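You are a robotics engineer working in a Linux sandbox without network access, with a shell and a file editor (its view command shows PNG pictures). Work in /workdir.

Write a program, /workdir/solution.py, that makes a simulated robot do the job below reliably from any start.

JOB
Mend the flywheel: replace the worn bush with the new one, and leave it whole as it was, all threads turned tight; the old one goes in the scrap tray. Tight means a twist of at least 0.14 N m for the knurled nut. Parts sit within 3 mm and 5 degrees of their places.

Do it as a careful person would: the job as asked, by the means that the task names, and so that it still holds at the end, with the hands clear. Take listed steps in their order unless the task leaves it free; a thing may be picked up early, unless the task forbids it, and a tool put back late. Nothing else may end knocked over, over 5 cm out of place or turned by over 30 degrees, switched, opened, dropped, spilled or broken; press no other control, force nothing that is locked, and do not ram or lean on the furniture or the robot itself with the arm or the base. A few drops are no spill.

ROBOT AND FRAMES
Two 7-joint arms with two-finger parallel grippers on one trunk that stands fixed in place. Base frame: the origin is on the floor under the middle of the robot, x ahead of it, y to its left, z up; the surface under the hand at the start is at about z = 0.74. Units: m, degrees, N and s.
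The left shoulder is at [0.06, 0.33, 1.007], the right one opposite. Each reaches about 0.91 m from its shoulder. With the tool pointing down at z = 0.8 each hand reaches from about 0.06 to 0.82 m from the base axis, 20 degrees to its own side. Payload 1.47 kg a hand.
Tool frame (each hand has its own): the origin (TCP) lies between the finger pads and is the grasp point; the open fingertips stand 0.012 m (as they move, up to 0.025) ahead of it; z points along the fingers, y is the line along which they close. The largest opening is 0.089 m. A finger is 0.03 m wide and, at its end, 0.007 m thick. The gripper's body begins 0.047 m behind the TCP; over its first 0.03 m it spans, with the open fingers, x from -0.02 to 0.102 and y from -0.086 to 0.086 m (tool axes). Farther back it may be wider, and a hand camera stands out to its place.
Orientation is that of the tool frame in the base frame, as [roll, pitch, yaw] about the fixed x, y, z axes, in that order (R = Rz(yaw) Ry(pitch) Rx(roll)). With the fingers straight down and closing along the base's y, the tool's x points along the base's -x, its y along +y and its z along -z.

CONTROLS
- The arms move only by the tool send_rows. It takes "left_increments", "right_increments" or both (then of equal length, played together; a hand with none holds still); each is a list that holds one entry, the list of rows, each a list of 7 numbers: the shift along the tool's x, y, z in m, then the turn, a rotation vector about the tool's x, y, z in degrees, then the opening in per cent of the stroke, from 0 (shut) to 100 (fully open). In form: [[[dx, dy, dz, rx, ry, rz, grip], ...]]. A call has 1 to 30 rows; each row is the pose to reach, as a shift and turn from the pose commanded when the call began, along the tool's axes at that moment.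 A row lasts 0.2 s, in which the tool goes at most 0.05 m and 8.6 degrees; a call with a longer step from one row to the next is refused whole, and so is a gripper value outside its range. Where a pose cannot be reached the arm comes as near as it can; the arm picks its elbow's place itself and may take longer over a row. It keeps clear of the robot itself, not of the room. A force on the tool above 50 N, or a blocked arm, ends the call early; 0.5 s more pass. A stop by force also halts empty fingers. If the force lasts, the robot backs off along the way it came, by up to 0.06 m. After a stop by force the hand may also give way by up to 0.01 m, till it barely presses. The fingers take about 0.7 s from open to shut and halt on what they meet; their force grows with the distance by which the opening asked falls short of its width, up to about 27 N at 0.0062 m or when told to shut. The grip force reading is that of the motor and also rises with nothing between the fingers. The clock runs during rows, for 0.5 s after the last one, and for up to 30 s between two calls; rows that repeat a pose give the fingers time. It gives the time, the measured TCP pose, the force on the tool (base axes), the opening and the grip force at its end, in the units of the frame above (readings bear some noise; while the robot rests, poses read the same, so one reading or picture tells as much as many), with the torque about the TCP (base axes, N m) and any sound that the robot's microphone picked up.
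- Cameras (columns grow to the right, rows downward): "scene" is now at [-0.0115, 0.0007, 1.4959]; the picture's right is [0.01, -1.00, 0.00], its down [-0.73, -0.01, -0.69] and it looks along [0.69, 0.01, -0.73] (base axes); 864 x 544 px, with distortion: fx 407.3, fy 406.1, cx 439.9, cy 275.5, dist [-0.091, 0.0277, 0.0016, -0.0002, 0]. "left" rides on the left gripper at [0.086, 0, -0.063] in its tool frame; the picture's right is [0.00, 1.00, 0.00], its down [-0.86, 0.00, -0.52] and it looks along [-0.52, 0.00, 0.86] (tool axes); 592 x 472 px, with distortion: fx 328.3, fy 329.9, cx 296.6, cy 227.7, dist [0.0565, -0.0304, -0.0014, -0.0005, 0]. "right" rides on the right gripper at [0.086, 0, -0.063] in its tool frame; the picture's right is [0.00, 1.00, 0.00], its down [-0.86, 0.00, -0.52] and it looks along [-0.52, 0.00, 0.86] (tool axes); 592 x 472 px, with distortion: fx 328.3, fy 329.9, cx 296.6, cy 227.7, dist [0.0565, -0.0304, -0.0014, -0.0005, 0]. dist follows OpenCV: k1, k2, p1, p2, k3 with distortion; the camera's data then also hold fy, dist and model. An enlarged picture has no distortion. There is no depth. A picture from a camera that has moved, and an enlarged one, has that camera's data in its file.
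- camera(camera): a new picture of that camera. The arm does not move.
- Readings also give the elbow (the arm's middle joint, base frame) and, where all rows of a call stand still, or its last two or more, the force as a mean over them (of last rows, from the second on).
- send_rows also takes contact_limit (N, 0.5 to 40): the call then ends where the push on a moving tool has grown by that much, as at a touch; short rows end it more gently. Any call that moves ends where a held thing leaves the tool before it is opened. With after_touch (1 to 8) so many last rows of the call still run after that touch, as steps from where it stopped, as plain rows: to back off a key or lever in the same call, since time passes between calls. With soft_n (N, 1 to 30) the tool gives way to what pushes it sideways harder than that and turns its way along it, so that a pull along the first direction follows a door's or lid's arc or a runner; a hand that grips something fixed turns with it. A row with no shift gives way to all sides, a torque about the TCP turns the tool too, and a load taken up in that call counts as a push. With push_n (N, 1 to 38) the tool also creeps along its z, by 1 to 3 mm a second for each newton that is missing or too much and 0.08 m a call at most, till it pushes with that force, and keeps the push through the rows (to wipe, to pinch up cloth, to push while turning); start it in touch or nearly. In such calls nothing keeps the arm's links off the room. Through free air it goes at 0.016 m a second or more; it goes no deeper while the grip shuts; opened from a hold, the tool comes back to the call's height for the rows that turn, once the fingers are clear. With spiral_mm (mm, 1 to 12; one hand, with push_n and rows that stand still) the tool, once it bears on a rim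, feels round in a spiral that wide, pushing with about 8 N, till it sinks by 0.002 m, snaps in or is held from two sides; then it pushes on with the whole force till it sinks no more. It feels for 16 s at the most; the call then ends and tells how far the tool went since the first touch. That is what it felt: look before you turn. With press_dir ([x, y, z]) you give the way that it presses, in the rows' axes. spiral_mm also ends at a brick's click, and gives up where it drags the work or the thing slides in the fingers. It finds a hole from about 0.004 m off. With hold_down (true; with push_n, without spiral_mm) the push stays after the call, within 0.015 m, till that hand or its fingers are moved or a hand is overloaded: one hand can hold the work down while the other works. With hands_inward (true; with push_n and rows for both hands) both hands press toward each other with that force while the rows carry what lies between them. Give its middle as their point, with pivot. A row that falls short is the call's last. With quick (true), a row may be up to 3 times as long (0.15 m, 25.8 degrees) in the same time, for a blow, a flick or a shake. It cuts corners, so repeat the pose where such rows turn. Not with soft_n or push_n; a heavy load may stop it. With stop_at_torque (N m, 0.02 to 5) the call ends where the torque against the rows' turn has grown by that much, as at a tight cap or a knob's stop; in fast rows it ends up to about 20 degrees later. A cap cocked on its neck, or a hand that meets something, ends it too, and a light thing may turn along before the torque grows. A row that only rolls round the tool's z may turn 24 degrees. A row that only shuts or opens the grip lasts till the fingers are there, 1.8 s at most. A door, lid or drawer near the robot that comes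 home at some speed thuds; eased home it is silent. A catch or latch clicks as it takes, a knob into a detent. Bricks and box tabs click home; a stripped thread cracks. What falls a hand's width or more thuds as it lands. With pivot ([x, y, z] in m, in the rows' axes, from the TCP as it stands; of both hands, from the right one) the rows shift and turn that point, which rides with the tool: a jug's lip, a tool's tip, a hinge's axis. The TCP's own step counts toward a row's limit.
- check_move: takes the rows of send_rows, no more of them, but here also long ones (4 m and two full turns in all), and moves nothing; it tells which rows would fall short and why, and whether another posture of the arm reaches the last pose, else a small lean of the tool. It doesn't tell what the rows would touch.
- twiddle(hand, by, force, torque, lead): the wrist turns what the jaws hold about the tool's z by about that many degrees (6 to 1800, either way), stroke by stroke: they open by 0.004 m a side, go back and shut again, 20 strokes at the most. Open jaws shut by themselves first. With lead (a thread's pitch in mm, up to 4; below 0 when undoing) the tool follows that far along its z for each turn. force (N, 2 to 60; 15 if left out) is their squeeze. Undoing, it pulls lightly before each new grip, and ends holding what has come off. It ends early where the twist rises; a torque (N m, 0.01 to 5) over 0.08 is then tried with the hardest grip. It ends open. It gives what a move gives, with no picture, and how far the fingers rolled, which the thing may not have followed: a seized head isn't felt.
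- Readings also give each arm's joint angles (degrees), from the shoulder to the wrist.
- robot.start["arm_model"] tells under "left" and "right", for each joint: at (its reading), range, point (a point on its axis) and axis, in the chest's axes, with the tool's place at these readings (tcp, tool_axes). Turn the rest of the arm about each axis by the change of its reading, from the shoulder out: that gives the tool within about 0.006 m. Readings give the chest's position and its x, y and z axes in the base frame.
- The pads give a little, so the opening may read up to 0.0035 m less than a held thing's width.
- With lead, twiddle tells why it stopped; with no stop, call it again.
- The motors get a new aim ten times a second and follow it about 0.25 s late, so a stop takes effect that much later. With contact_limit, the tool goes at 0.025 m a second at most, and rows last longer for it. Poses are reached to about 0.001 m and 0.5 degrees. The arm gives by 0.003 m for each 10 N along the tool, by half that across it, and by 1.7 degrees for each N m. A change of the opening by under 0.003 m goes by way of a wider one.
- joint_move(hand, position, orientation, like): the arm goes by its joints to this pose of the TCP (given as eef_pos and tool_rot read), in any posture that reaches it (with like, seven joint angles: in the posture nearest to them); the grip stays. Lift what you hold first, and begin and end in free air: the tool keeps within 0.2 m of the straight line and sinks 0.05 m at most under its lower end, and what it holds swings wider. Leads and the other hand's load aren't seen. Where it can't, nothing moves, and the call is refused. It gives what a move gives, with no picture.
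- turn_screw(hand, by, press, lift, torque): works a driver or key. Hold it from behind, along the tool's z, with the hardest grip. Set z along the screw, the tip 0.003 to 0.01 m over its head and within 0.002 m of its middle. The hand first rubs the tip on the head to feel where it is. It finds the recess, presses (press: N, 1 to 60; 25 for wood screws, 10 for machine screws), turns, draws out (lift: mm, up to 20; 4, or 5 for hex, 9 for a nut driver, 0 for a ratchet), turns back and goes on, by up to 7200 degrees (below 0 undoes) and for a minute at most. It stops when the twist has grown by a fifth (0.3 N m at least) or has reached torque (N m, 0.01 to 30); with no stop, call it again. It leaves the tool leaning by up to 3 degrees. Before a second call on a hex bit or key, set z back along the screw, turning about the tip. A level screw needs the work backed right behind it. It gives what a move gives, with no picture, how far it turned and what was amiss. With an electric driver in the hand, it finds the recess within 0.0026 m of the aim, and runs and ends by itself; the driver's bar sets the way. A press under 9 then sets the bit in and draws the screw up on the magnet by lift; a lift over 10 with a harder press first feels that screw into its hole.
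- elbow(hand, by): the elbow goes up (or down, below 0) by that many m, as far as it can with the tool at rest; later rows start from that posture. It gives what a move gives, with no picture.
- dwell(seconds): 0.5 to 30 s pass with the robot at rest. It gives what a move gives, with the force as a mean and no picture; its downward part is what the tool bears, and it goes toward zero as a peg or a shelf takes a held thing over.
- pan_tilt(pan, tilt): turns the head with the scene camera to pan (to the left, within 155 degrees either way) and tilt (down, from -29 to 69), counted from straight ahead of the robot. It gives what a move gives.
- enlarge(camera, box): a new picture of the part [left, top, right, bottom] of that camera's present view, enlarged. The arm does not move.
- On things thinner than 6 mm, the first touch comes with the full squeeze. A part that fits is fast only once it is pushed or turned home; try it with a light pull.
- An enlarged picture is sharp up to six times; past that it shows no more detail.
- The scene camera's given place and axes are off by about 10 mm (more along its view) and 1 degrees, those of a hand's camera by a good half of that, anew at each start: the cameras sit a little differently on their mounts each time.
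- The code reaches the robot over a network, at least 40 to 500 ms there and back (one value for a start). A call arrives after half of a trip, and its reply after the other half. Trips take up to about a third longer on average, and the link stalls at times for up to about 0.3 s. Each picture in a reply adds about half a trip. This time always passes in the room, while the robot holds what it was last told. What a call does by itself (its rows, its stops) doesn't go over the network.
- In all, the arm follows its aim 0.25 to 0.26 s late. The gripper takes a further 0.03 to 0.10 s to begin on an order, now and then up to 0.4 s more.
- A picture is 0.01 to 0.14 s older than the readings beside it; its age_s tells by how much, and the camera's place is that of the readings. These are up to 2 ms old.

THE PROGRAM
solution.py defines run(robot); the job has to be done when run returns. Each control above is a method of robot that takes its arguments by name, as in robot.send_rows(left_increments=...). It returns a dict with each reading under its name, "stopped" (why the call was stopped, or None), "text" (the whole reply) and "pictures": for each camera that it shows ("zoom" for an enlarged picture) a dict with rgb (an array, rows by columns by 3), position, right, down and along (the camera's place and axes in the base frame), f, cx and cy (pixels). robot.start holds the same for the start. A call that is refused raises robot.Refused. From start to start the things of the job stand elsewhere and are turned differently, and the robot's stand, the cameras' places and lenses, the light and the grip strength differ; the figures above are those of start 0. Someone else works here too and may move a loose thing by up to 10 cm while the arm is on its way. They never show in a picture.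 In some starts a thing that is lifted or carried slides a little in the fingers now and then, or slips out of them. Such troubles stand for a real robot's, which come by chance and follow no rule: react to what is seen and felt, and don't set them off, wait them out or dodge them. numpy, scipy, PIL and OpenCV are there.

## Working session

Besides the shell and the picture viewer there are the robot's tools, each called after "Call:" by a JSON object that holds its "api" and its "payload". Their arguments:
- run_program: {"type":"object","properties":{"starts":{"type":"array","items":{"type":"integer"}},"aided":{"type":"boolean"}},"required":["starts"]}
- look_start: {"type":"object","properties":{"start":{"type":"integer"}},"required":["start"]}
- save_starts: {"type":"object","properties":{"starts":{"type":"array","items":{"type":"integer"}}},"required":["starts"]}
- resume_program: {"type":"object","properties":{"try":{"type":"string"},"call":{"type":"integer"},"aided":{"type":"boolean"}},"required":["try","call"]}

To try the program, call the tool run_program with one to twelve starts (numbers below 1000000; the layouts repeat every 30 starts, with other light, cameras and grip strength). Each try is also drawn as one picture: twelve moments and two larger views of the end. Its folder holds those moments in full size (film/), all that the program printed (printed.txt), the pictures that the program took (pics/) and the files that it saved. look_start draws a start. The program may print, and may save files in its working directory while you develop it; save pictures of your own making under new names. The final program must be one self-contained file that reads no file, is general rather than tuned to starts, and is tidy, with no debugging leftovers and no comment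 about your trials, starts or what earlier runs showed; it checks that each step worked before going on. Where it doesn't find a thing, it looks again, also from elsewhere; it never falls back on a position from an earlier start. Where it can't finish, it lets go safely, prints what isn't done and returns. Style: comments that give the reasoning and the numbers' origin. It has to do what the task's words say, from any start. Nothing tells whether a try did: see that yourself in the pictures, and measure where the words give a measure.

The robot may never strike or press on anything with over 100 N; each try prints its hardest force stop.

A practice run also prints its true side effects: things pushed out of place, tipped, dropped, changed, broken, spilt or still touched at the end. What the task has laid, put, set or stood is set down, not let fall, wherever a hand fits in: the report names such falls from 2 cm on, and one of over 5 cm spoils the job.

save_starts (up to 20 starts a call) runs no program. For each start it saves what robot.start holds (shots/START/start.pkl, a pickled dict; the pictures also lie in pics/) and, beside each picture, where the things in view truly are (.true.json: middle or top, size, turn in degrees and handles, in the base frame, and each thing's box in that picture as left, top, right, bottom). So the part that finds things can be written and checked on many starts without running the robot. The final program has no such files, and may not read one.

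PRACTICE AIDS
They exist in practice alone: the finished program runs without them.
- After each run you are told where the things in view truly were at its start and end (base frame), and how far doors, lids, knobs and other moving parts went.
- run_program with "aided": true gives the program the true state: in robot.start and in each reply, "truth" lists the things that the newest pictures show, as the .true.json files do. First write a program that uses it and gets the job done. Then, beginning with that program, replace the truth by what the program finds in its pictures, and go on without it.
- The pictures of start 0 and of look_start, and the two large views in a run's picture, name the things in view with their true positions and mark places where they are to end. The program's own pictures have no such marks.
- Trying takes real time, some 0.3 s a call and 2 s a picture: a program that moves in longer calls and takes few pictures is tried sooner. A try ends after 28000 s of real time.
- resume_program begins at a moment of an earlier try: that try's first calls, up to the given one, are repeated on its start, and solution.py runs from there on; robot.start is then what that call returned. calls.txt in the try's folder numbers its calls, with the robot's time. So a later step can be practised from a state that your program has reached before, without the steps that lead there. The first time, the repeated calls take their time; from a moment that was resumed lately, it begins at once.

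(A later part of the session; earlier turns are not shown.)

Call:
{"api": "run_program", "payload": {"starts": [510,511,512,513,514,515,516,517,518,519,520,521]}}

```text
start 510: the program ran to its end; ended at 973 s after 518 calls; force stops 0; side effects: none; picture: runs/046_start510/film.png
truly, at the start (base frame, m): new bush middle [0.648, 0.122, 0.757], turned 49.0 degrees; spoked wheel middle [0.667, -0.003, 0.804], turned -90.0 degrees; clutch ring middle [0.667, -0.003, 0.824], turned -90.0 degrees; knurled nut middle [0.667, -0.003, 0.836], turned -90.0 degrees; scrap top [0.771, 0.003, 0.744], turned 91.0 degrees; form slice middle [0.569, 0.377, 0.75], turned -94.0 degrees; finial middle [0.677, 0.292, 0.751], turned -90.0 degrees; form slice middle [0.674, 0.377, 0.75], turned -87.0 degrees; form slice middle [0.564, 0.497, 0.75], turned -85.0 degrees
truly, at the end (base frame, m): new bush middle [0.667, -0.003, 0.802], turned 90.0 degrees; spoked wheel middle [0.666, -0.003, 0.804], turned -90.0 degrees; clutch ring middle [0.667, -0.002, 0.824], turned -91.0 degrees; knurled nut middle [0.667, -0.003, 0.836], turned -43.0 degrees; worn bush middle [0.77, 0.004, 0.761], turned -135.0 degrees; scrap top [0.771, 0.003, 0.744], turned 91.0 degrees; form slice middle [0.564, 0.497, 0.75], turned -85.0 degrees
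knurled nut: it slipped out of the fingers
new bush: it slipped out of the fingers
new bush: it slipped out of the fingers
knurled nut: it slipped out of the fingers
The flywheel is mended.

start 511: the program ran to its end; ended at 592 s after 344 calls; force stops 0; side effects: none; picture: runs/046_start511/film.png
truly, at the start (base frame, m): new bush middle [0.673, 0.011, 0.757], turned 110.0 degrees; spoked wheel middle [0.617, -0.103, 0.804], turned -90.0 degrees; clutch ring middle [0.617, -0.103, 0.824], turned -90.0 degrees; knurled nut middle [0.617, -0.103, 0.836], turned -90.0 degrees; scrap top [0.518, -0.009, 0.744], turned 71.0 degrees; form slice middle [0.519, 0.277, 0.75], turned -94.0 degrees; scrap tray middle [0.518, -0.009, 0.751], turned 71.0 degrees; finial middle [0.627, 0.192, 0.751], turned -90.0 degrees; form slice middle [0.624, 0.277, 0.75], turned -87.0 degrees; form slice middle [0.514, 0.397, 0.75], turned -85.0 degrees; form slice middle [0.627, 0.397, 0.75], turned -93.0 degrees
truly, at the end (base frame, m): new bush middle [0.617, -0.103, 0.802], turned 38.0 degrees; spoked wheel middle [0.616, -0.103, 0.804], turned -90.0 degrees; clutch ring middle [0.617, -0.103, 0.824], turned -90.0 degrees; knurled nut middle [0.617, -0.103, 0.836], turned 28.0 degrees; worn bush middle [0.519, -0.007, 0.761], turned -74.0 degrees; scrap top [0.518, -0.009, 0.744], turned 71.0 degrees; form slice middle [0.514, 0.397, 0.75], turned -85.0 degrees
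knurled nut: it slipped out of the fingers
The flywheel is mended.

start 512: the program ran to its end; ended at 604 s after 338 calls; force stops 0; side effects: none; picture: runs/046_start512/film.png
truly, at the start (base frame, m): new bush middle [0.484, -0.061, 0.757], turned -157.0 degrees; spoked wheel middle [0.617, -0.053, 0.804], turned -90.0 degrees; clutch ring middle [0.617, -0.053, 0.824], turned -90.0 degrees; knurled nut middle [0.617, -0.053, 0.836], turned -90.0 degrees; scrap top [0.55, 0.126, 0.744], turned 102.0 degrees; scrap tray middle [0.55, 0.126, 0.751], turned 102.0 degrees; form slice middle [0.519, 0.327, 0.75], turned -94.0 degrees; finial middle [0.627, 0.242, 0.751], turned -90.0 degrees; form slice middle [0.624, 0.327, 0.75], turned -87.0 degrees; form slice middle [0.514, 0.447, 0.75], turned -85.0 degrees; form slice middle [0.627, 0.447, 0.75], turned -93.0 degrees
truly, at the end (base frame, m): new bush middle [0.617, -0.053, 0.802], turned -48.0 degrees; spoked wheel middle [0.616, -0.053, 0.804], turned -90.0 degrees; clutch ring middle [0.617, -0.052, 0.824], turned -90.0 degrees; knurled nut middle [0.617, -0.053, 0.836], turned -91.0 degrees; worn bush middle [0.553, 0.125, 0.761], turned -75.0 degrees; scrap top [0.55, 0.126, 0.744], turned 102.0 degrees; form slice middle [0.514, 0.447, 0.75], turned -85.0 degrees
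knurled nut: it slipped out of the fingers
The flywheel is mended.

start 513: the program ran to its end; ended at 564 s after 315 calls; force stops 0; side effects: none; picture: runs/046_start513/film.png
truly, at the start (base frame, m): new bush middle [0.526, -0.098, 0.757], turned -146.0 degrees; spoked wheel middle [0.617, -0.103, 0.804], turned -90.0 degrees; clutch ring middle [0.617, -0.103, 0.824], turned -90.0 degrees; knurled nut middle [0.617, -0.103, 0.836], turned -90.0 degrees; scrap top [0.502, 0.094, 0.744], turned -155.0 degrees; scrap tray middle [0.502, 0.094, 0.751], turned -155.0 degrees; form slice middle [0.519, 0.277, 0.75], turned -94.0 degrees; finial middle [0.627, 0.192, 0.751], turned -90.0 degrees; form slice middle [0.625, 0.277, 0.75], turned -87.0 degrees; form slice middle [0.514, 0.397, 0.75], turned -85.0 degrees; form slice middle [0.627, 0.397, 0.75], turned -93.0 degrees; form slice middle [0.736, 0.277, 0.75], turned -95.0 degrees
truly, at the end (base frame, m): new bush middle [0.617, -0.103, 0.802], turned -148.0 degrees; spoked wheel middle [0.616, -0.103, 0.804], turned -90.0 degrees; clutch ring middle [0.617, -0.103, 0.824], turned -90.0 degrees; knurled nut middle [0.617, -0.103, 0.836], turned -90.0 degrees; worn bush middle [0.504, 0.089, 0.761], turned -134.0 degrees; scrap top [0.502, 0.094, 0.744], turned -155.0 degrees; form slice middle [0.514, 0.397, 0.75], turned -85.0 degrees
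The flywheel is mended.

start 514: the program ran to its end; ended at 676 s after 341 calls; force stops 0; side effects: none; picture: runs/046_start514/film.png
truly, at the start (base frame, m): new bush middle [0.547, -0.236, 0.757], turned -179.0 degrees; spoked wheel middle [0.667, -0.203, 0.804], turned -90.0 degrees; clutch ring middle [0.667, -0.203, 0.824], turned -90.0 degrees; knurled nut middle [0.667, -0.203, 0.836], turned -90.0 degrees; scrap top [0.614, -0.016, 0.744], turned -159.0 degrees; scrap tray middle [0.614, -0.016, 0.751], turned -159.0 degrees; form slice middle [0.569, 0.177, 0.75], turned -94.0 degrees; finial middle [0.677, 0.092, 0.751], turned -90.0 degrees; form slice middle [0.674, 0.177, 0.75], turned -87.0 degrees
truly, at the end (base frame, m): new bush middle [0.667, -0.202, 0.802], turned -169.0 degrees; spoked wheel middle [0.668, -0.202, 0.804], turned -90.0 degrees; clutch ring middle [0.667, -0.202, 0.824], turned -81.0 degrees; knurled nut middle [0.667, -0.203, 0.836], turned -101.0 degrees; worn bush middle [0.618, -0.019, 0.761], turned -119.0 degrees; scrap top [0.614, -0.016, 0.744], turned -159.0 degrees
clutch ring: it slipped out of the fingers
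The flywheel is mended.

start 515: the program ran to its end; ended at 601 s after 339 calls; force stops 0; side effects: none; picture: runs/046_start515/film.png
truly, at the start (base frame, m): new bush middle [0.564, -0.164, 0.757], turned 122.0 degrees; spoked wheel middle [0.717, -0.153, 0.804], turned -90.0 degrees; clutch ring middle [0.717, -0.153, 0.824], turned -90.0 degrees; knurled nut middle [0.717, -0.153, 0.836], turned -90.0 degrees; scrap top [0.641, -0.002, 0.744], turned 178.0 degrees; scrap tray middle [0.641, -0.002, 0.751], turned 178.0 degrees
truly, at the end (base frame, m): new bush middle [0.717, -0.153, 0.802], turned 120.0 degrees; spoked wheel middle [0.717, -0.153, 0.804], turned -90.0 degrees; clutch ring middle [0.717, -0.153, 0.824], turned -91.0 degrees; knurled nut middle [0.717, -0.153, 0.836], turned -92.0 degrees; worn bush middle [0.649, 0.0, 0.761], turned -151.0 degrees; scrap top [0.641, -0.002, 0.744], turned 178.0 degrees
The flywheel is mended.

start 516: the program ran to its end; ended at 770 s after 413 calls; force stops 0; side effects: none; picture: runs/046_start516/film.png
truly, at the start (base frame, m): new bush middle [0.526, 0.099, 0.757], turned -10.0 degrees; spoked wheel middle [0.667, -0.053, 0.804], turned -90.0 degrees; clutch ring middle [0.667, -0.053, 0.824], turned -90.0 degrees; knurled nut middle [0.667, -0.053, 0.836], turned -90.0 degrees; scrap top [0.696, 0.081, 0.744], turned 5.0 degrees
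truly, at the end (base frame, m): new bush middle [0.667, -0.052, 0.802], turned -73.0 degrees; spoked wheel middle [0.666, -0.052, 0.804], turned -90.0 degrees; clutch ring middle [0.667, -0.052, 0.824], turned -113.0 degrees; knurled nut middle [0.667, -0.053, 0.836], turned 69.0 degrees; worn bush middle [0.695, 0.078, 0.761], turned -136.0 degrees; scrap top [0.696, 0.081, 0.744], turned 5.0 degrees; form slice middle [0.564, 0.447, 0.75], turned -85.0 degrees
knurled nut: it slipped out of the fingers
wheel: it slipped out of the fingers
clutch ring: it slipped out of the fingers
The flywheel is mended.

start 517: the program ran to its end; ended at 687 s after 319 calls; force stops 0; side effects: none; picture: runs/046_start517/film.png
truly, at the start (base frame, m): new bush middle [0.746, -0.039, 0.757], turned -32.0 degrees; spoked wheel middle [0.717, -0.153, 0.804], turned -90.0 degrees; clutch ring middle [0.717, -0.153, 0.824], turned -90.0 degrees; knurled nut middle [0.717, -0.153, 0.836], turned -90.0 degrees; scrap top [0.712, 0.063, 0.744], turned -164.0 degrees; form slice middle [0.619, 0.227, 0.75], turned -94.0 degrees; form slice middle [0.614, 0.347, 0.75], turned -85.0 degrees; finial middle [0.727, 0.142, 0.751], turned -90.0 degrees; scrap tray middle [0.712, 0.063, 0.751], turned -164.0 degrees; form slice middle [0.724, 0.227, 0.75], turned -87.0 degrees
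truly, at the end (base frame, m): new bush middle [0.717, -0.153, 0.802], turned -102.0 degrees; spoked wheel middle [0.717, -0.153, 0.804], turned -90.0 degrees; clutch ring middle [0.717, -0.153, 0.824], turned -91.0 degrees; knurled nut middle [0.717, -0.153, 0.836], turned -110.0 degrees; worn bush middle [0.711, 0.058, 0.761], turned -165.0 degrees; scrap top [0.712, 0.063, 0.744], turned -164.0 degrees
The flywheel is mended.

start 518: the program ran to its end; ended at 676 s after 348 calls; force stops 0; side effects: none; picture: runs/046_start518/film.png
truly, at the start (base frame, m): new bush middle [0.506, -0.18, 0.757], turned 37.0 degrees; spoked wheel middle [0.617, -0.103, 0.804], turned -90.0 degrees; clutch ring middle [0.617, -0.103, 0.824], turned -90.0 degrees; knurled nut middle [0.617, -0.103, 0.836], turned -90.0 degrees; scrap top [0.584, 0.082, 0.744], turned 4.0 degrees; form slice middle [0.519, 0.277, 0.75], turned -94.0 degrees; scrap tray middle [0.584, 0.082, 0.751], turned 4.0 degrees; finial middle [0.627, 0.192, 0.751], turned -90.0 degrees; form slice middle [0.624, 0.277, 0.75], turned -87.0 degrees; form slice middle [0.514, 0.397, 0.75], turned -85.0 degrees
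truly, at the end (base frame, m): new bush middle [0.617, -0.103, 0.802], turned 156.0 degrees; spoked wheel middle [0.616, -0.103, 0.804], turned -89.0 degrees; clutch ring middle [0.617, -0.103, 0.824], turned -89.0 degrees; knurled nut middle [0.617, -0.103, 0.836], turned -90.0 degrees; worn bush middle [0.582, 0.083, 0.761], turned -134.0 degrees; scrap top [0.584, 0.082, 0.744], turned 4.0 degrees; form slice middle [0.514, 0.397, 0.75], turned -85.0 degrees
wheel: it is not where it was expected
The flywheel is mended.

start 519: the program ran to its end; ended at 636 s after 351 calls; force stops 0; side effects: none; picture: runs/046_start519/film.png
truly, at the start (base frame, m): new bush middle [0.611, 0.123, 0.757], turned 101.0 degrees; spoked wheel middle [0.667, -0.003, 0.804], turned -90.0 degrees; clutch ring middle [0.667, -0.003, 0.824], turned -90.0 degrees; knurled nut middle [0.667, -0.003, 0.836], turned -90.0 degrees; scrap top [0.708, 0.192, 0.744], turned -67.0 degrees; form slice middle [0.569, 0.377, 0.75], turned -94.0 degrees
truly, at the end (base frame, m): new bush middle [0.667, -0.003, 0.802], turned 93.0 degrees; spoked wheel middle [0.667, -0.003, 0.804], turned -90.0 degrees; clutch ring middle [0.667, -0.003, 0.824], turned -90.0 degrees; knurled nut middle [0.667, -0.003, 0.836], turned -178.0 degrees; worn bush middle [0.707, 0.193, 0.761], turned -150.0 degrees; scrap top [0.708, 0.192, 0.744], turned -67.0 degrees; form slice middle [0.564, 0.497, 0.75], turned -85.0 degrees
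knurled nut: it slipped out of the fingers
The flywheel is mended.

start 520: the program ran to its end; ended at 634 s after 319 calls; force stops 0; side effects: none; picture: runs/046_start520/film.png
truly, at the start (base frame, m): new bush middle [0.54, 0.162, 0.757], turned -37.0 degrees; spoked wheel middle [0.617, -0.103, 0.804], turned -90.0 degrees; clutch ring middle [0.617, -0.103, 0.824], turned -90.0 degrees; knurled nut middle [0.617, -0.103, 0.836], turned -90.0 degrees; scrap top [0.555, 0.047, 0.744], turned 90.0 degrees; scrap tray middle [0.555, 0.047, 0.751], turned 90.0 degrees; form slice middle [0.519, 0.277, 0.75], turned -94.0 degrees; finial middle [0.627, 0.192, 0.751], turned -90.0 degrees
truly, at the end (base frame, m): new bush middle [0.617, -0.103, 0.802], turned -51.0 degrees; spoked wheel middle [0.616, -0.103, 0.804], turned -90.0 degrees; clutch ring middle [0.617, -0.103, 0.824], turned -91.0 degrees; knurled nut middle [0.617, -0.103, 0.836], turned -92.0 degrees; worn bush middle [0.559, 0.046, 0.761], turned -75.0 degrees; scrap top [0.555, 0.047, 0.744], turned 90.0 degrees; form slice middle [0.514, 0.397, 0.75], turned -85.0 degrees
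The flywheel is mended.

start 521: the program ran to its end; ended at 715 s after 321 calls; force stops 0; side effects: none; picture: runs/046_start521/film.png
truly, at the start (base frame, m): new bush middle [0.496, -0.062, 0.757], turned -79.0 degrees; spoked wheel middle [0.617, -0.203, 0.804], turned -90.0 degrees; clutch ring middle [0.617, -0.203, 0.824], turned -90.0 degrees; knurled nut middle [0.617, -0.203, 0.836], turned -90.0 degrees; scrap top [0.7, -0.023, 0.744], turned -71.0 degrees; form slice middle [0.519, 0.177, 0.75], turned -94.0 degrees; finial middle [0.627, 0.092, 0.751], turned -90.0 degrees; form slice middle [0.624, 0.177, 0.75], turned -87.0 degrees; form slice middle [0.514, 0.297, 0.75], turned -85.0 degrees
truly, at the end (base frame, m): new bush middle [0.617, -0.202, 0.802], turned -101.0 degrees; spoked wheel middle [0.617, -0.202, 0.804], turned -90.0 degrees; clutch ring middle [0.617, -0.202, 0.824], turned -92.0 degrees; knurled nut middle [0.617, -0.203, 0.836], turned -154.0 degrees; worn bush middle [0.697, -0.027, 0.761], turned -75.0 degrees; scrap top [0.7, -0.023, 0.744], turned -71.0 degrees
The flywheel is mended.
```

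```bash
cd /workdir && ls runs/046_start511; cat slips.sh; for s in 510 511 512 516 519 513; do echo -n "$s: "; grep -v send_rows runs/046_start$s/calls.txt | awk '$4=="camera"||$4=="enlarge"{printf "%s%s ", $1, ($4=="enlarge"?"z":"")}'; echo; done; echo; grep -h "PRINT.*slipped out" runs/0{2[5-9],3[0-9],4[0-5]}_*/log.txt 2>/dev/null | sed 's/.*PRINT //' | sort | uniq -c
```

```text
calls.txt
film
film.png
pics
printed.txt
solution.py
for d in "$@"; do echo == $d; grep '!!\|lost\|hover\|miss' $d/log.txt | grep -v stretched| cut -c1-250; grep held $d/log.txt | python3 -c "
import sys,re
for l in sys.stdin:
    m=re.match(r'\s*(\w+) ([\d.]+) (\w+ \w+) \[.*\] \S+ (\d+) rel \[(.*?)\]',l)
    if m:
        r=[float(x) for x in m[5].split()]
        if abs(r[2])<0.06 and (int(m[4])>1 or abs(r[0])>0.0025): print('   ',m[1],m[2],m[3],m[4],r)
"; done
510: 4z 6 8 10 12 14 16 89 97 99 101 104 106 108 120 126 140 146 150z 163 166 172 177 182 197 199 201 205z 210 212 214 219 234 236 238 241 243 245 250 258 264 271 279z 288 293 303z 312 317 325z 333 338 343 357 359 361 364 366 368 373 384 390 396 404 410 415 423z 510 514 516 
511: 4z 6 8 10 12 14 16 90 96 108 114 126 132 136z 148 152 158 163 168 176z 184 189 197z 204 209 217z 225 230 244 246 248 253 261z 338 342 
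512: 4z 6 8 10 12 14 16 93 95 97 111 117 129 135 147 153 157z 169 173 179 184 193z 202 208 216z 225 230 238z 246 251 259z 332 336 
516: 4z 6 8 10 12 14 16 96 98 100 105 113 119 132 138 150 156 160z 172 175 181 186 192 200z 209 214 228 230 232 238 246z 255 260 274 276 278 283 293 299 305 313z 321 326 334z 407 411 
519: 4z 6 8 10 12 14 16 89 95 109 115 127 133 137z 150 153 159 164 172z 181 186 194z 203 208 216z 224 229 243 245 247 250 252 254 260 268z 345 349 
513: 4z 6 8 10 12 14 16 90 96 108 114 126 132 136z 149 152 158 163 168 176z 184 189 197z 206 211 219z 227 232 240z 309 313 

     12 clutch ring: it slipped out of the fingers
     11 knurled nut: it slipped out of the fingers
     13 new bush: it slipped out of the fingers
      5 wheel: it slipped out of the fingers
      4 worn bush: it slipped out of the fingers
```

View /workdir/runs/046_start511/film.png

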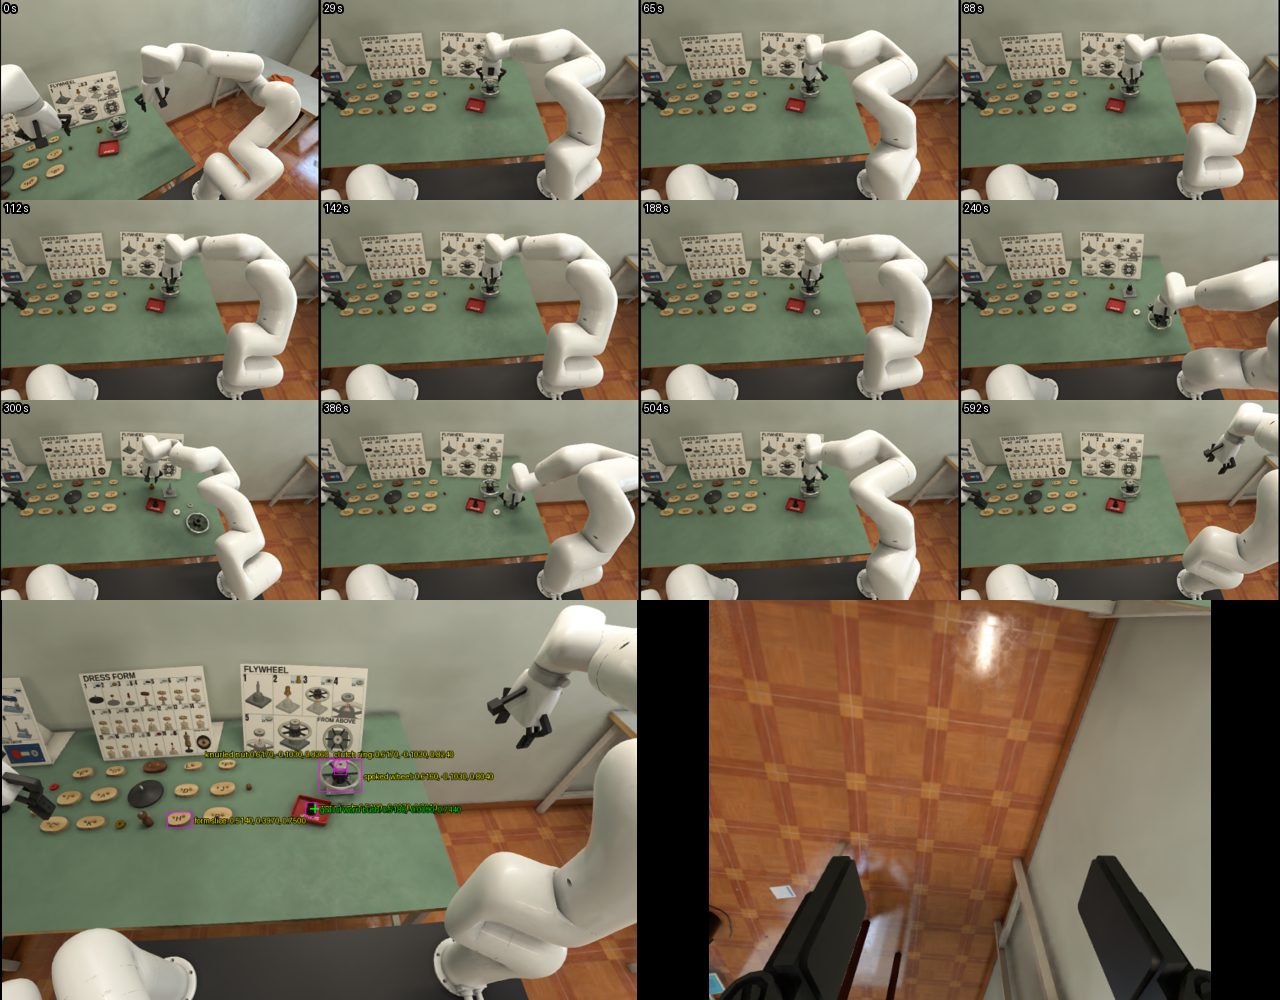

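Call:
{"api": "run_program", "payload": {"starts": [522,523,524,525,526,527,528,529,530]}}

```text
start 522: the program ran to its end; ended at 677 s after 352 calls; force stops 0; side effects: none; picture: runs/047_start522/film.png
truly, at the start (base frame, m): new bush middle [0.556, 0.104, 0.757], turned 178.0 degrees; spoked wheel middle [0.667, -0.053, 0.804], turned -90.0 degrees; clutch ring middle [0.667, -0.053, 0.824], turned -90.0 degrees; knurled nut middle [0.667, -0.053, 0.836], turned -90.0 degrees; scrap top [0.535, -0.025, 0.744], turned -44.0 degrees; scrap tray middle [0.535, -0.025, 0.751], turned -44.0 degrees
truly, at the end (base frame, m): new bush middle [0.667, -0.053, 0.802], turned 167.0 degrees; spoked wheel middle [0.667, -0.052, 0.804], turned -89.0 degrees; clutch ring middle [0.667, -0.053, 0.824], turned -92.0 degrees; knurled nut middle [0.667, -0.053, 0.836], turned -95.0 degrees; worn bush middle [0.534, -0.027, 0.761], turned 166.0 degrees; scrap top [0.535, -0.025, 0.744], turned -44.0 degrees; form slice middle [0.564, 0.447, 0.75], turned -85.0 degrees
clutch ring: it slipped out of the fingers
The flywheel is mended.

start 523: the program ran to its end; ended at 818 s after 377 calls; force stops 0; side effects: none; picture: runs/047_start523/film.png
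truly, at the start (base frame, m): new bush middle [0.727, -0.095, 0.757], turned 18.0 degrees; spoked wheel middle [0.667, -0.153, 0.804], turned -90.0 degrees; clutch ring middle [0.667, -0.153, 0.824], turned -90.0 degrees; knurled nut middle [0.667, -0.153, 0.836], turned -90.0 degrees; scrap top [0.649, 0.032, 0.744], turned 154.0 degrees; form slice middle [0.569, 0.227, 0.75], turned -94.0 degrees; finial middle [0.677, 0.142, 0.751], turned -90.0 degrees; scrap tray middle [0.649, 0.032, 0.751], turned 154.0 degrees; form slice middle [0.564, 0.347, 0.75], turned -85.0 degrees; form slice middle [0.674, 0.227, 0.75], turned -87.0 degrees; form slice middle [0.677, 0.347, 0.75], turned -93.0 degrees
truly, at the end (base frame, m): new bush middle [0.667, -0.153, 0.802], turned 109.0 degrees; spoked wheel middle [0.667, -0.152, 0.804], turned -90.0 degrees; clutch ring middle [0.667, -0.153, 0.824], turned -91.0 degrees; knurled nut middle [0.667, -0.153, 0.836], turned -86.0 degrees; worn bush middle [0.65, 0.029, 0.761], turned -180.0 degrees; scrap top [0.649, 0.032, 0.744], turned 154.0 degrees
wheel: it is not where it was expected
The flywheel is mended.

start 524: the program ran to its end; ended at 647 s after 325 calls; force stops 0; side effects: none; picture: runs/047_start524/film.png
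truly, at the start (base frame, m): new bush middle [0.545, 0.038, 0.757], turned 172.0 degrees; spoked wheel middle [0.617, -0.103, 0.804], turned -90.0 degrees; clutch ring middle [0.617, -0.103, 0.824], turned -90.0 degrees; knurled nut middle [0.617, -0.103, 0.836], turned -90.0 degrees; scrap top [0.682, -0.004, 0.744], turned -56.0 degrees; form slice middle [0.519, 0.277, 0.75], turned -94.0 degrees; finial middle [0.627, 0.192, 0.751], turned -90.0 degrees; form slice middle [0.624, 0.277, 0.75], turned -87.0 degrees; form slice middle [0.514, 0.397, 0.75], turned -85.0 degrees; scrap tray middle [0.682, -0.004, 0.751], turned -56.0 degrees; form slice middle [0.627, 0.397, 0.75], turned -93.0 degrees
truly, at the end (base frame, m): new bush middle [0.617, -0.103, 0.802], turned 159.0 degrees; spoked wheel middle [0.616, -0.103, 0.804], turned -90.0 degrees; clutch ring middle [0.617, -0.103, 0.824], turned -90.0 degrees; knurled nut middle [0.617, -0.103, 0.836], turned -99.0 degrees; worn bush middle [0.675, -0.004, 0.761], turned 164.0 degrees; scrap top [0.682, -0.004, 0.744], turned -56.0 degrees; form slice middle [0.514, 0.397, 0.75], turned -85.0 degrees
The flywheel is mended.

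start 525: the program ran to its end; ended at 693 s after 313 calls; force stops 0; side effects: none; picture: runs/047_start525/film.png
truly, at the start (base frame, m): new bush middle [0.524, 0.038, 0.757], turned 100.0 degrees; spoked wheel middle [0.667, -0.103, 0.804], turned -90.0 degrees; clutch ring middle [0.667, -0.103, 0.824], turned -90.0 degrees; knurled nut middle [0.667, -0.103, 0.836], turned -90.0 degrees; scrap top [0.667, 0.061, 0.744], turned -118.0 degrees; form slice middle [0.569, 0.277, 0.75], turned -94.0 degrees
truly, at the end (base frame, m): new bush middle [0.667, -0.102, 0.802], turned -79.0 degrees; spoked wheel middle [0.668, -0.102, 0.804], turned -90.0 degrees; clutch ring middle [0.667, -0.103, 0.824], turned -90.0 degrees; knurled nut middle [0.667, -0.103, 0.836], turned -83.0 degrees; worn bush middle [0.67, 0.063, 0.761], turned -105.0 degrees; scrap top [0.667, 0.061, 0.744], turned -118.0 degrees
The flywheel is mended.

start 526: the program ran to its end; ended at 644 s after 335 calls; force stops 0; side effects: none; picture: runs/047_start526/film.png
truly, at the start (base frame, m): new bush middle [0.47, -0.216, 0.757], turned 134.0 degrees; spoked wheel middle [0.617, -0.203, 0.804], turned -90.0 degrees; clutch ring middle [0.617, -0.203, 0.824], turned -90.0 degrees; knurled nut middle [0.617, -0.203, 0.836], turned -90.0 degrees; scrap top [0.579, -0.076, 0.744], turned -76.0 degrees; form slice middle [0.519, 0.177, 0.75], turned -94.0 degrees; scrap tray middle [0.579, -0.076, 0.751], turned -76.0 degrees; finial middle [0.627, 0.092, 0.751], turned -90.0 degrees; form slice middle [0.625, 0.177, 0.75], turned -87.0 degrees; form slice middle [0.514, 0.297, 0.75], turned -85.0 degrees
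truly, at the end (base frame, m): new bush middle [0.617, -0.203, 0.802], turned 122.0 degrees; spoked wheel middle [0.616, -0.202, 0.804], turned -90.0 degrees; clutch ring middle [0.617, -0.203, 0.824], turned -91.0 degrees; knurled nut middle [0.617, -0.203, 0.836], turned -101.0 degrees; worn bush middle [0.575, -0.077, 0.761], turned -60.0 degrees; scrap top [0.579, -0.076, 0.744], turned -76.0 degrees
wheel: it slipped out of the fingers
The flywheel is mended.

start 527: the program ran to its end; ended at 677 s after 320 calls; force stops 0; side effects: none; picture: runs/047_start527/film.png
truly, at the start (base frame, m): new bush middle [0.553, 0.101, 0.757], turned -36.0 degrees; spoked wheel middle [0.667, -0.103, 0.804], turned -90.0 degrees; clutch ring middle [0.667, -0.103, 0.824], turned -90.0 degrees; knurled nut middle [0.667, -0.103, 0.836], turned -90.0 degrees; scrap top [0.7, 0.069, 0.744], turned 74.0 degrees; form slice middle [0.569, 0.277, 0.75], turned -94.0 degrees; scrap tray middle [0.7, 0.069, 0.751], turned 74.0 degrees
truly, at the end (base frame, m): new bush middle [0.667, -0.103, 0.802], turned -45.0 degrees; spoked wheel middle [0.666, -0.103, 0.804], turned -90.0 degrees; clutch ring middle [0.667, -0.103, 0.824], turned -91.0 degrees; knurled nut middle [0.667, -0.103, 0.836], turned -92.0 degrees; worn bush middle [0.697, 0.067, 0.761], turned -90.0 degrees; scrap top [0.7, 0.069, 0.744], turned 74.0 degrees
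The flywheel is mended.

start 528: the program ran to its end; ended at 606 s after 322 calls; force stops 0; side effects: none; picture: runs/047_start528/film.png
truly, at the start (base frame, m): new bush middle [0.458, 0.079, 0.757], turned -122.0 degrees; spoked wheel middle [0.617, -0.053, 0.804], turned -90.0 degrees; clutch ring middle [0.617, -0.053, 0.824], turned -90.0 degrees; knurled nut middle [0.617, -0.053, 0.836], turned -90.0 degrees; scrap top [0.607, 0.094, 0.744], turned 64.0 degrees; form slice middle [0.519, 0.327, 0.75], turned -94.0 degrees; scrap tray middle [0.607, 0.094, 0.751], turned 64.0 degrees; finial middle [0.627, 0.242, 0.751], turned -90.0 degrees; form slice middle [0.625, 0.327, 0.75], turned -87.0 degrees; form slice middle [0.514, 0.447, 0.75], turned -85.0 degrees; form slice middle [0.627, 0.447, 0.75], turned -93.0 degrees; form slice middle [0.736, 0.327, 0.75], turned -95.0 degrees
truly, at the end (base frame, m): new bush middle [0.617, -0.053, 0.802], turned 158.0 degrees; spoked wheel middle [0.616, -0.052, 0.804], turned -90.0 degrees; clutch ring middle [0.617, -0.053, 0.824], turned -90.0 degrees; knurled nut middle [0.617, -0.053, 0.836], turned -93.0 degrees; worn bush middle [0.616, 0.089, 0.761], turned -76.0 degrees; scrap top [0.607, 0.094, 0.744], turned 64.0 degrees; form slice middle [0.514, 0.447, 0.75], turned -85.0 degrees; form slice middle [0.519, 0.327, 0.75], turned -94.0 degrees
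The flywheel is mended.

start 529: the program ran to its end; ended at 678 s after 352 calls; force stops 0; side effects: none; picture: runs/047_start529/film.png
truly, at the start (base frame, m): new bush middle [0.524, -0.049, 0.757], turned -143.0 degrees; spoked wheel middle [0.617, -0.153, 0.804], turned -90.0 degrees; clutch ring middle [0.617, -0.153, 0.824], turned -90.0 degrees; knurled nut middle [0.617, -0.153, 0.836], turned -90.0 degrees; scrap top [0.64, 0.06, 0.744], turned -95.0 degrees; form slice middle [0.519, 0.227, 0.75], turned -94.0 degrees; finial middle [0.627, 0.142, 0.751], turned -90.0 degrees
truly, at the end (base frame, m): new bush middle [0.617, -0.153, 0.802], turned -29.0 degrees; spoked wheel middle [0.616, -0.153, 0.804], turned -90.0 degrees; clutch ring middle [0.617, -0.153, 0.824], turned -91.0 degrees; knurled nut middle [0.617, -0.153, 0.836], turned -104.0 degrees; worn bush middle [0.643, 0.058, 0.761], turned -76.0 degrees; scrap top [0.64, 0.06, 0.744], turned -95.0 degrees; form slice middle [0.514, 0.347, 0.75], turned -85.0 degrees
wheel: it slipped out of the fingers
The flywheel is mended.

start 530: the program ran to its end; ended at 615 s after 323 calls; force stops 0; side effects: none; picture: runs/047_start530/film.png
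truly, at the start (base frame, m): new bush middle [0.578, 0.135, 0.757], turned -56.0 degrees; spoked wheel middle [0.617, -0.103, 0.804], turned -90.0 degrees; clutch ring middle [0.617, -0.103, 0.824], turned -90.0 degrees; knurled nut middle [0.617, -0.103, 0.836], turned -90.0 degrees; scrap top [0.68, 0.041, 0.744], turned -99.0 degrees; form slice middle [0.519, 0.277, 0.75], turned -94.0 degrees; finial middle [0.627, 0.192, 0.751], turned -90.0 degrees; form slice middle [0.624, 0.277, 0.75], turned -87.0 degrees; form slice middle [0.514, 0.397, 0.75], turned -85.0 degrees; form slice middle [0.627, 0.397, 0.75], turned -93.0 degrees; scrap tray middle [0.68, 0.041, 0.751], turned -99.0 degrees
truly, at the end (base frame, m): new bush middle [0.617, -0.103, 0.802], turned -66.0 degrees; spoked wheel middle [0.616, -0.103, 0.804], turned -90.0 degrees; clutch ring middle [0.617, -0.103, 0.824], turned -90.0 degrees; knurled nut middle [0.617, -0.103, 0.836], turned -99.0 degrees; worn bush middle [0.682, 0.045, 0.761], turned -75.0 degrees; scrap top [0.68, 0.041, 0.744], turned -99.0 degrees; form slice middle [0.514, 0.397, 0.75], turned -85.0 degrees
The flywheel is mended.
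```

Call:
{"api": "run_program", "payload": {"starts": [531,532,533,534,535,536,537,538,539]}}

```text
start 531: the program ran to its end; ended at 676 s after 328 calls; force stops 0; side effects: none; picture: runs/048_start531/film.png
truly, at the start (base frame, m): new bush middle [0.589, 0.008, 0.757], turned -108.0 degrees; spoked wheel middle [0.717, -0.153, 0.804], turned -90.0 degrees; clutch ring middle [0.717, -0.153, 0.824], turned -90.0 degrees; knurled nut middle [0.717, -0.153, 0.836], turned -90.0 degrees; scrap top [0.706, 0.007, 0.744], turned -111.0 degrees; form slice middle [0.619, 0.227, 0.75], turned -94.0 degrees
truly, at the end (base frame, m): new bush middle [0.717, -0.153, 0.802], turned 0.0 degrees; spoked wheel middle [0.717, -0.152, 0.804], turned -90.0 degrees; clutch ring middle [0.717, -0.152, 0.824], turned -90.0 degrees; knurled nut middle [0.717, -0.153, 0.836], turned -90.0 degrees; worn bush middle [0.71, 0.011, 0.761], turned -75.0 degrees; scrap top [0.706, 0.006, 0.744], turned -111.0 degrees
new bush: it is not where it was expected
The flywheel is mended.

start 532: the program ran to its end; ended at 668 s after 314 calls; force stops 0; side effects: none; picture: runs/048_start532/film.png
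truly, at the start (base frame, m): new bush middle [0.529, -0.143, 0.757], turned 84.0 degrees; spoked wheel middle [0.617, -0.153, 0.804], turned -90.0 degrees; clutch ring middle [0.617, -0.153, 0.824], turned -90.0 degrees; knurled nut middle [0.617, -0.153, 0.836], turned -90.0 degrees; scrap top [0.572, 0.012, 0.744], turned -81.0 degrees; scrap tray middle [0.572, 0.012, 0.751], turned -81.0 degrees; form slice middle [0.519, 0.227, 0.75], turned -94.0 degrees; finial middle [0.627, 0.142, 0.751], turned -90.0 degrees; form slice middle [0.624, 0.227, 0.75], turned -87.0 degrees; form slice middle [0.514, 0.347, 0.75], turned -85.0 degrees; form slice middle [0.736, 0.227, 0.75], turned -95.0 degrees; form slice middle [0.627, 0.347, 0.75], turned -93.0 degrees
truly, at the end (base frame, m): new bush middle [0.617, -0.153, 0.802], turned 33.0 degrees; spoked wheel middle [0.616, -0.153, 0.804], turned -90.0 degrees; clutch ring middle [0.618, -0.153, 0.824], turned -91.0 degrees; knurled nut middle [0.617, -0.153, 0.836], turned -88.0 degrees; worn bush middle [0.573, 0.01, 0.761], turned -74.0 degrees; scrap top [0.572, 0.012, 0.744], turned -81.0 degrees; form slice middle [0.514, 0.347, 0.75], turned -85.0 degrees
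The flywheel is mended.

start 533: the program ran to its end; ended at 725 s after 354 calls; force stops 0; side effects: none; picture: runs/048_start533/film.png
truly, at the start (base frame, m): new bush middle [0.692, -0.065, 0.757], turned -39.0 degrees; spoked wheel middle [0.717, -0.153, 0.804], turned -90.0 degrees; clutch ring middle [0.717, -0.153, 0.824], turned -90.0 degrees; knurled nut middle [0.717, -0.153, 0.836], turned -90.0 degrees; scrap top [0.582, -0.129, 0.744], turned -105.0 degrees; form slice middle [0.619, 0.227, 0.75], turned -94.0 degrees; scrap tray middle [0.582, -0.129, 0.751], turned -105.0 degrees; finial middle [0.727, 0.142, 0.751], turned -90.0 degrees; form slice middle [0.614, 0.347, 0.75], turned -85.0 degrees; form slice middle [0.724, 0.227, 0.75], turned -87.0 degrees
truly, at the end (base frame, m): new bush middle [0.717, -0.153, 0.802], turned -31.0 degrees; spoked wheel middle [0.718, -0.154, 0.804], turned -90.0 degrees; clutch ring middle [0.717, -0.152, 0.824], turned -90.0 degrees; knurled nut middle [0.717, -0.153, 0.836], turned -90.0 degrees; worn bush middle [0.582, -0.128, 0.761], turned -90.0 degrees; scrap top [0.582, -0.129, 0.744], turned -105.0 degrees
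wheel: it slipped out of the fingers
wheel: it is not where it was expected
The flywheel is mended.

start 534: the program ran to its end; ended at 611 s after 324 calls; force stops 0; side effects: none; picture: runs/048_start534/film.png
truly, at the start (base frame, m): new bush middle [0.571, 0.006, 0.757], turned -115.0 degrees; spoked wheel middle [0.617, -0.103, 0.804], turned -90.0 degrees; clutch ring middle [0.617, -0.103, 0.824], turned -90.0 degrees; knurled nut middle [0.617, -0.103, 0.836], turned -90.0 degrees; scrap top [0.678, 0.065, 0.744], turned -94.0 degrees; form slice middle [0.519, 0.277, 0.75], turned -94.0 degrees; finial middle [0.627, 0.192, 0.751], turned -90.0 degrees
truly, at the end (base frame, m): new bush middle [0.617, -0.103, 0.802], turned -177.0 degrees; spoked wheel middle [0.617, -0.103, 0.804], turned -90.0 degrees; clutch ring middle [0.617, -0.102, 0.824], turned -91.0 degrees; knurled nut middle [0.617, -0.103, 0.836], turned -91.0 degrees; worn bush middle [0.675, 0.067, 0.761], turned -150.0 degrees; scrap top [0.678, 0.065, 0.744], turned -94.0 degrees; form slice middle [0.514, 0.397, 0.75], turned -85.0 degrees
The flywheel is mended.

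start 535: the program ran to its end; ended at 615 s after 312 calls; force stops 0; side effects: none; picture: runs/048_start535/film.png
truly, at the start (base frame, m): new bush middle [0.642, -0.094, 0.757], turned -112.0 degrees; spoked wheel middle [0.617, -0.203, 0.804], turned -90.0 degrees; clutch ring middle [0.617, -0.203, 0.824], turned -90.0 degrees; knurled nut middle [0.617, -0.203, 0.836], turned -90.0 degrees; scrap top [0.5, 0.051, 0.744], turned 107.0 degrees; scrap tray middle [0.5, 0.051, 0.751], turned 107.0 degrees; form slice middle [0.519, 0.177, 0.75], turned -94.0 degrees; form slice middle [0.514, 0.297, 0.75], turned -85.0 degrees; finial middle [0.627, 0.092, 0.751], turned -90.0 degrees; form slice middle [0.624, 0.177, 0.75], turned -87.0 degrees
truly, at the end (base frame, m): new bush middle [0.617, -0.203, 0.802], turned -120.0 degrees; spoked wheel middle [0.617, -0.204, 0.804], turned -90.0 degrees; clutch ring middle [0.617, -0.203, 0.824], turned -91.0 degrees; knurled nut middle [0.617, -0.203, 0.836], turned -99.0 degrees; worn bush middle [0.507, 0.052, 0.761], turned -62.0 degrees; scrap top [0.5, 0.051, 0.744], turned 107.0 degrees
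The flywheel is mended.

start 536: the program ran to its end; ended at 606 s after 326 calls; force stops 0; side effects: none; picture: runs/048_start536/film.png
truly, at the start (base frame, m): new bush middle [0.685, 0.008, 0.757], turned 67.0 degrees; spoked wheel middle [0.667, -0.103, 0.804], turned -90.0 degrees; clutch ring middle [0.667, -0.103, 0.824], turned -90.0 degrees; knurled nut middle [0.667, -0.103, 0.836], turned -90.0 degrees; scrap top [0.539, -0.034, 0.744], turned -64.0 degrees; form slice middle [0.569, 0.277, 0.75], turned -94.0 degrees; scrap tray middle [0.539, -0.034, 0.751], turned -64.0 degrees; finial middle [0.677, 0.192, 0.751], turned -90.0 degrees; form slice middle [0.674, 0.277, 0.75], turned -87.0 degrees; form slice middle [0.564, 0.397, 0.75], turned -85.0 degrees; form slice middle [0.677, 0.397, 0.75], turned -93.0 degrees
truly, at the end (base frame, m): new bush middle [0.667, -0.103, 0.802], turned 66.0 degrees; spoked wheel middle [0.666, -0.103, 0.804], turned -90.0 degrees; clutch ring middle [0.667, -0.103, 0.824], turned -89.0 degrees; knurled nut middle [0.667, -0.103, 0.836], turned -101.0 degrees; worn bush middle [0.537, -0.034, 0.761], turned -74.0 degrees; scrap top [0.539, -0.034, 0.744], turned -64.0 degrees
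The flywheel is mended.

start 537: the program ran to its end; ended at 673 s after 338 calls; force stops 0; side effects: none; picture: runs/048_start537/film.png
truly, at the start (base frame, m): new bush middle [0.655, -0.047, 0.757], turned -78.0 degrees; spoked wheel middle [0.667, -0.153, 0.804], turned -90.0 degrees; clutch ring middle [0.667, -0.153, 0.824], turned -90.0 degrees; knurled nut middle [0.667, -0.153, 0.836], turned -90.0 degrees; scrap top [0.488, -0.051, 0.744], turned 174.0 degrees; scrap tray middle [0.488, -0.051, 0.751], turned 174.0 degrees; form slice middle [0.569, 0.227, 0.75], turned -94.0 degrees; finial middle [0.677, 0.142, 0.751], turned -90.0 degrees; form slice middle [0.564, 0.347, 0.75], turned -85.0 degrees
truly, at the end (base frame, m): new bush middle [0.667, -0.153, 0.802], turned -98.0 degrees; spoked wheel middle [0.666, -0.153, 0.804], turned -90.0 degrees; clutch ring middle [0.667, -0.153, 0.824], turned -90.0 degrees; knurled nut middle [0.667, -0.153, 0.836], turned -106.0 degrees; worn bush middle [0.483, -0.056, 0.761], turned -150.0 degrees; scrap top [0.488, -0.051, 0.744], turned 174.0 degrees
new bush: it is not where it was expected
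The flywheel is mended.

start 538: the program ran to its end; ended at 610 s after 330 calls; force stops 0; side effects: none; picture: runs/048_start538/film.png
truly, at the start (base frame, m): new bush middle [0.569, 0.131, 0.757], turned -42.0 degrees; spoked wheel middle [0.617, -0.053, 0.804], turned -90.0 degrees; clutch ring middle [0.617, -0.053, 0.824], turned -90.0 degrees; knurled nut middle [0.617, -0.053, 0.836], turned -90.0 degrees; scrap top [0.704, 0.134, 0.744], turned -76.0 degrees; form slice middle [0.519, 0.327, 0.75], turned -94.0 degrees; finial middle [0.627, 0.242, 0.751], turned -90.0 degrees
truly, at the end (base frame, m): new bush middle [0.617, -0.053, 0.802], turned 76.0 degrees; spoked wheel middle [0.617, -0.052, 0.804], turned -90.0 degrees; clutch ring middle [0.617, -0.053, 0.824], turned -90.0 degrees; knurled nut middle [0.617, -0.053, 0.836], turned -93.0 degrees; worn bush middle [0.702, 0.132, 0.761], turned 160.0 degrees; scrap top [0.704, 0.134, 0.744], turned -76.0 degrees; form slice middle [0.514, 0.447, 0.75], turned -85.0 degrees
The flywheel is mended.

start 539: the program ran to its end; ended at 700 s after 313 calls; force stops 0; side effects: none; picture: runs/048_start539/film.png
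truly, at the start (base frame, m): new bush middle [0.582, 0.03, 0.757], turned 121.0 degrees; spoked wheel middle [0.717, -0.103, 0.804], turned -90.0 degrees; clutch ring middle [0.717, -0.103, 0.824], turned -90.0 degrees; knurled nut middle [0.717, -0.103, 0.836], turned -90.0 degrees; scrap top [0.591, -0.11, 0.744], turned 54.0 degrees; form slice middle [0.619, 0.277, 0.75], turned -94.0 degrees; scrap tray middle [0.591, -0.11, 0.751], turned 54.0 degrees; finial middle [0.727, 0.192, 0.751], turned -90.0 degrees; form slice middle [0.724, 0.277, 0.75], turned -87.0 degrees
truly, at the end (base frame, m): new bush middle [0.717, -0.102, 0.802], turned -150.0 degrees; spoked wheel middle [0.716, -0.102, 0.804], turned -89.0 degrees; clutch ring middle [0.717, -0.102, 0.824], turned -91.0 degrees; knurled nut middle [0.717, -0.103, 0.836], turned -85.0 degrees; worn bush middle [0.596, -0.11, 0.761], turned -90.0 degrees; scrap top [0.591, -0.11, 0.744], turned 54.0 degrees
The flywheel is mended.
```

```bash
cd /workdir && cmp solution.py runs/048_start539/solution.py && echo same; cat runs/04[678]_*/printed.txt | sed 's/^[a-z ]*: //' | sort | uniq -c; echo "tries with slips: $(grep -l slipped runs/04[678]_*/printed.txt | wc -l)"; grep -niE "DEV|truth|trial|debug|earlier run|open\(" solution.py
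```

```text
same
     30 The flywheel is mended.
      5 it is not where it was expected
     15 it slipped out of the fingers
tries with slips: 10
```

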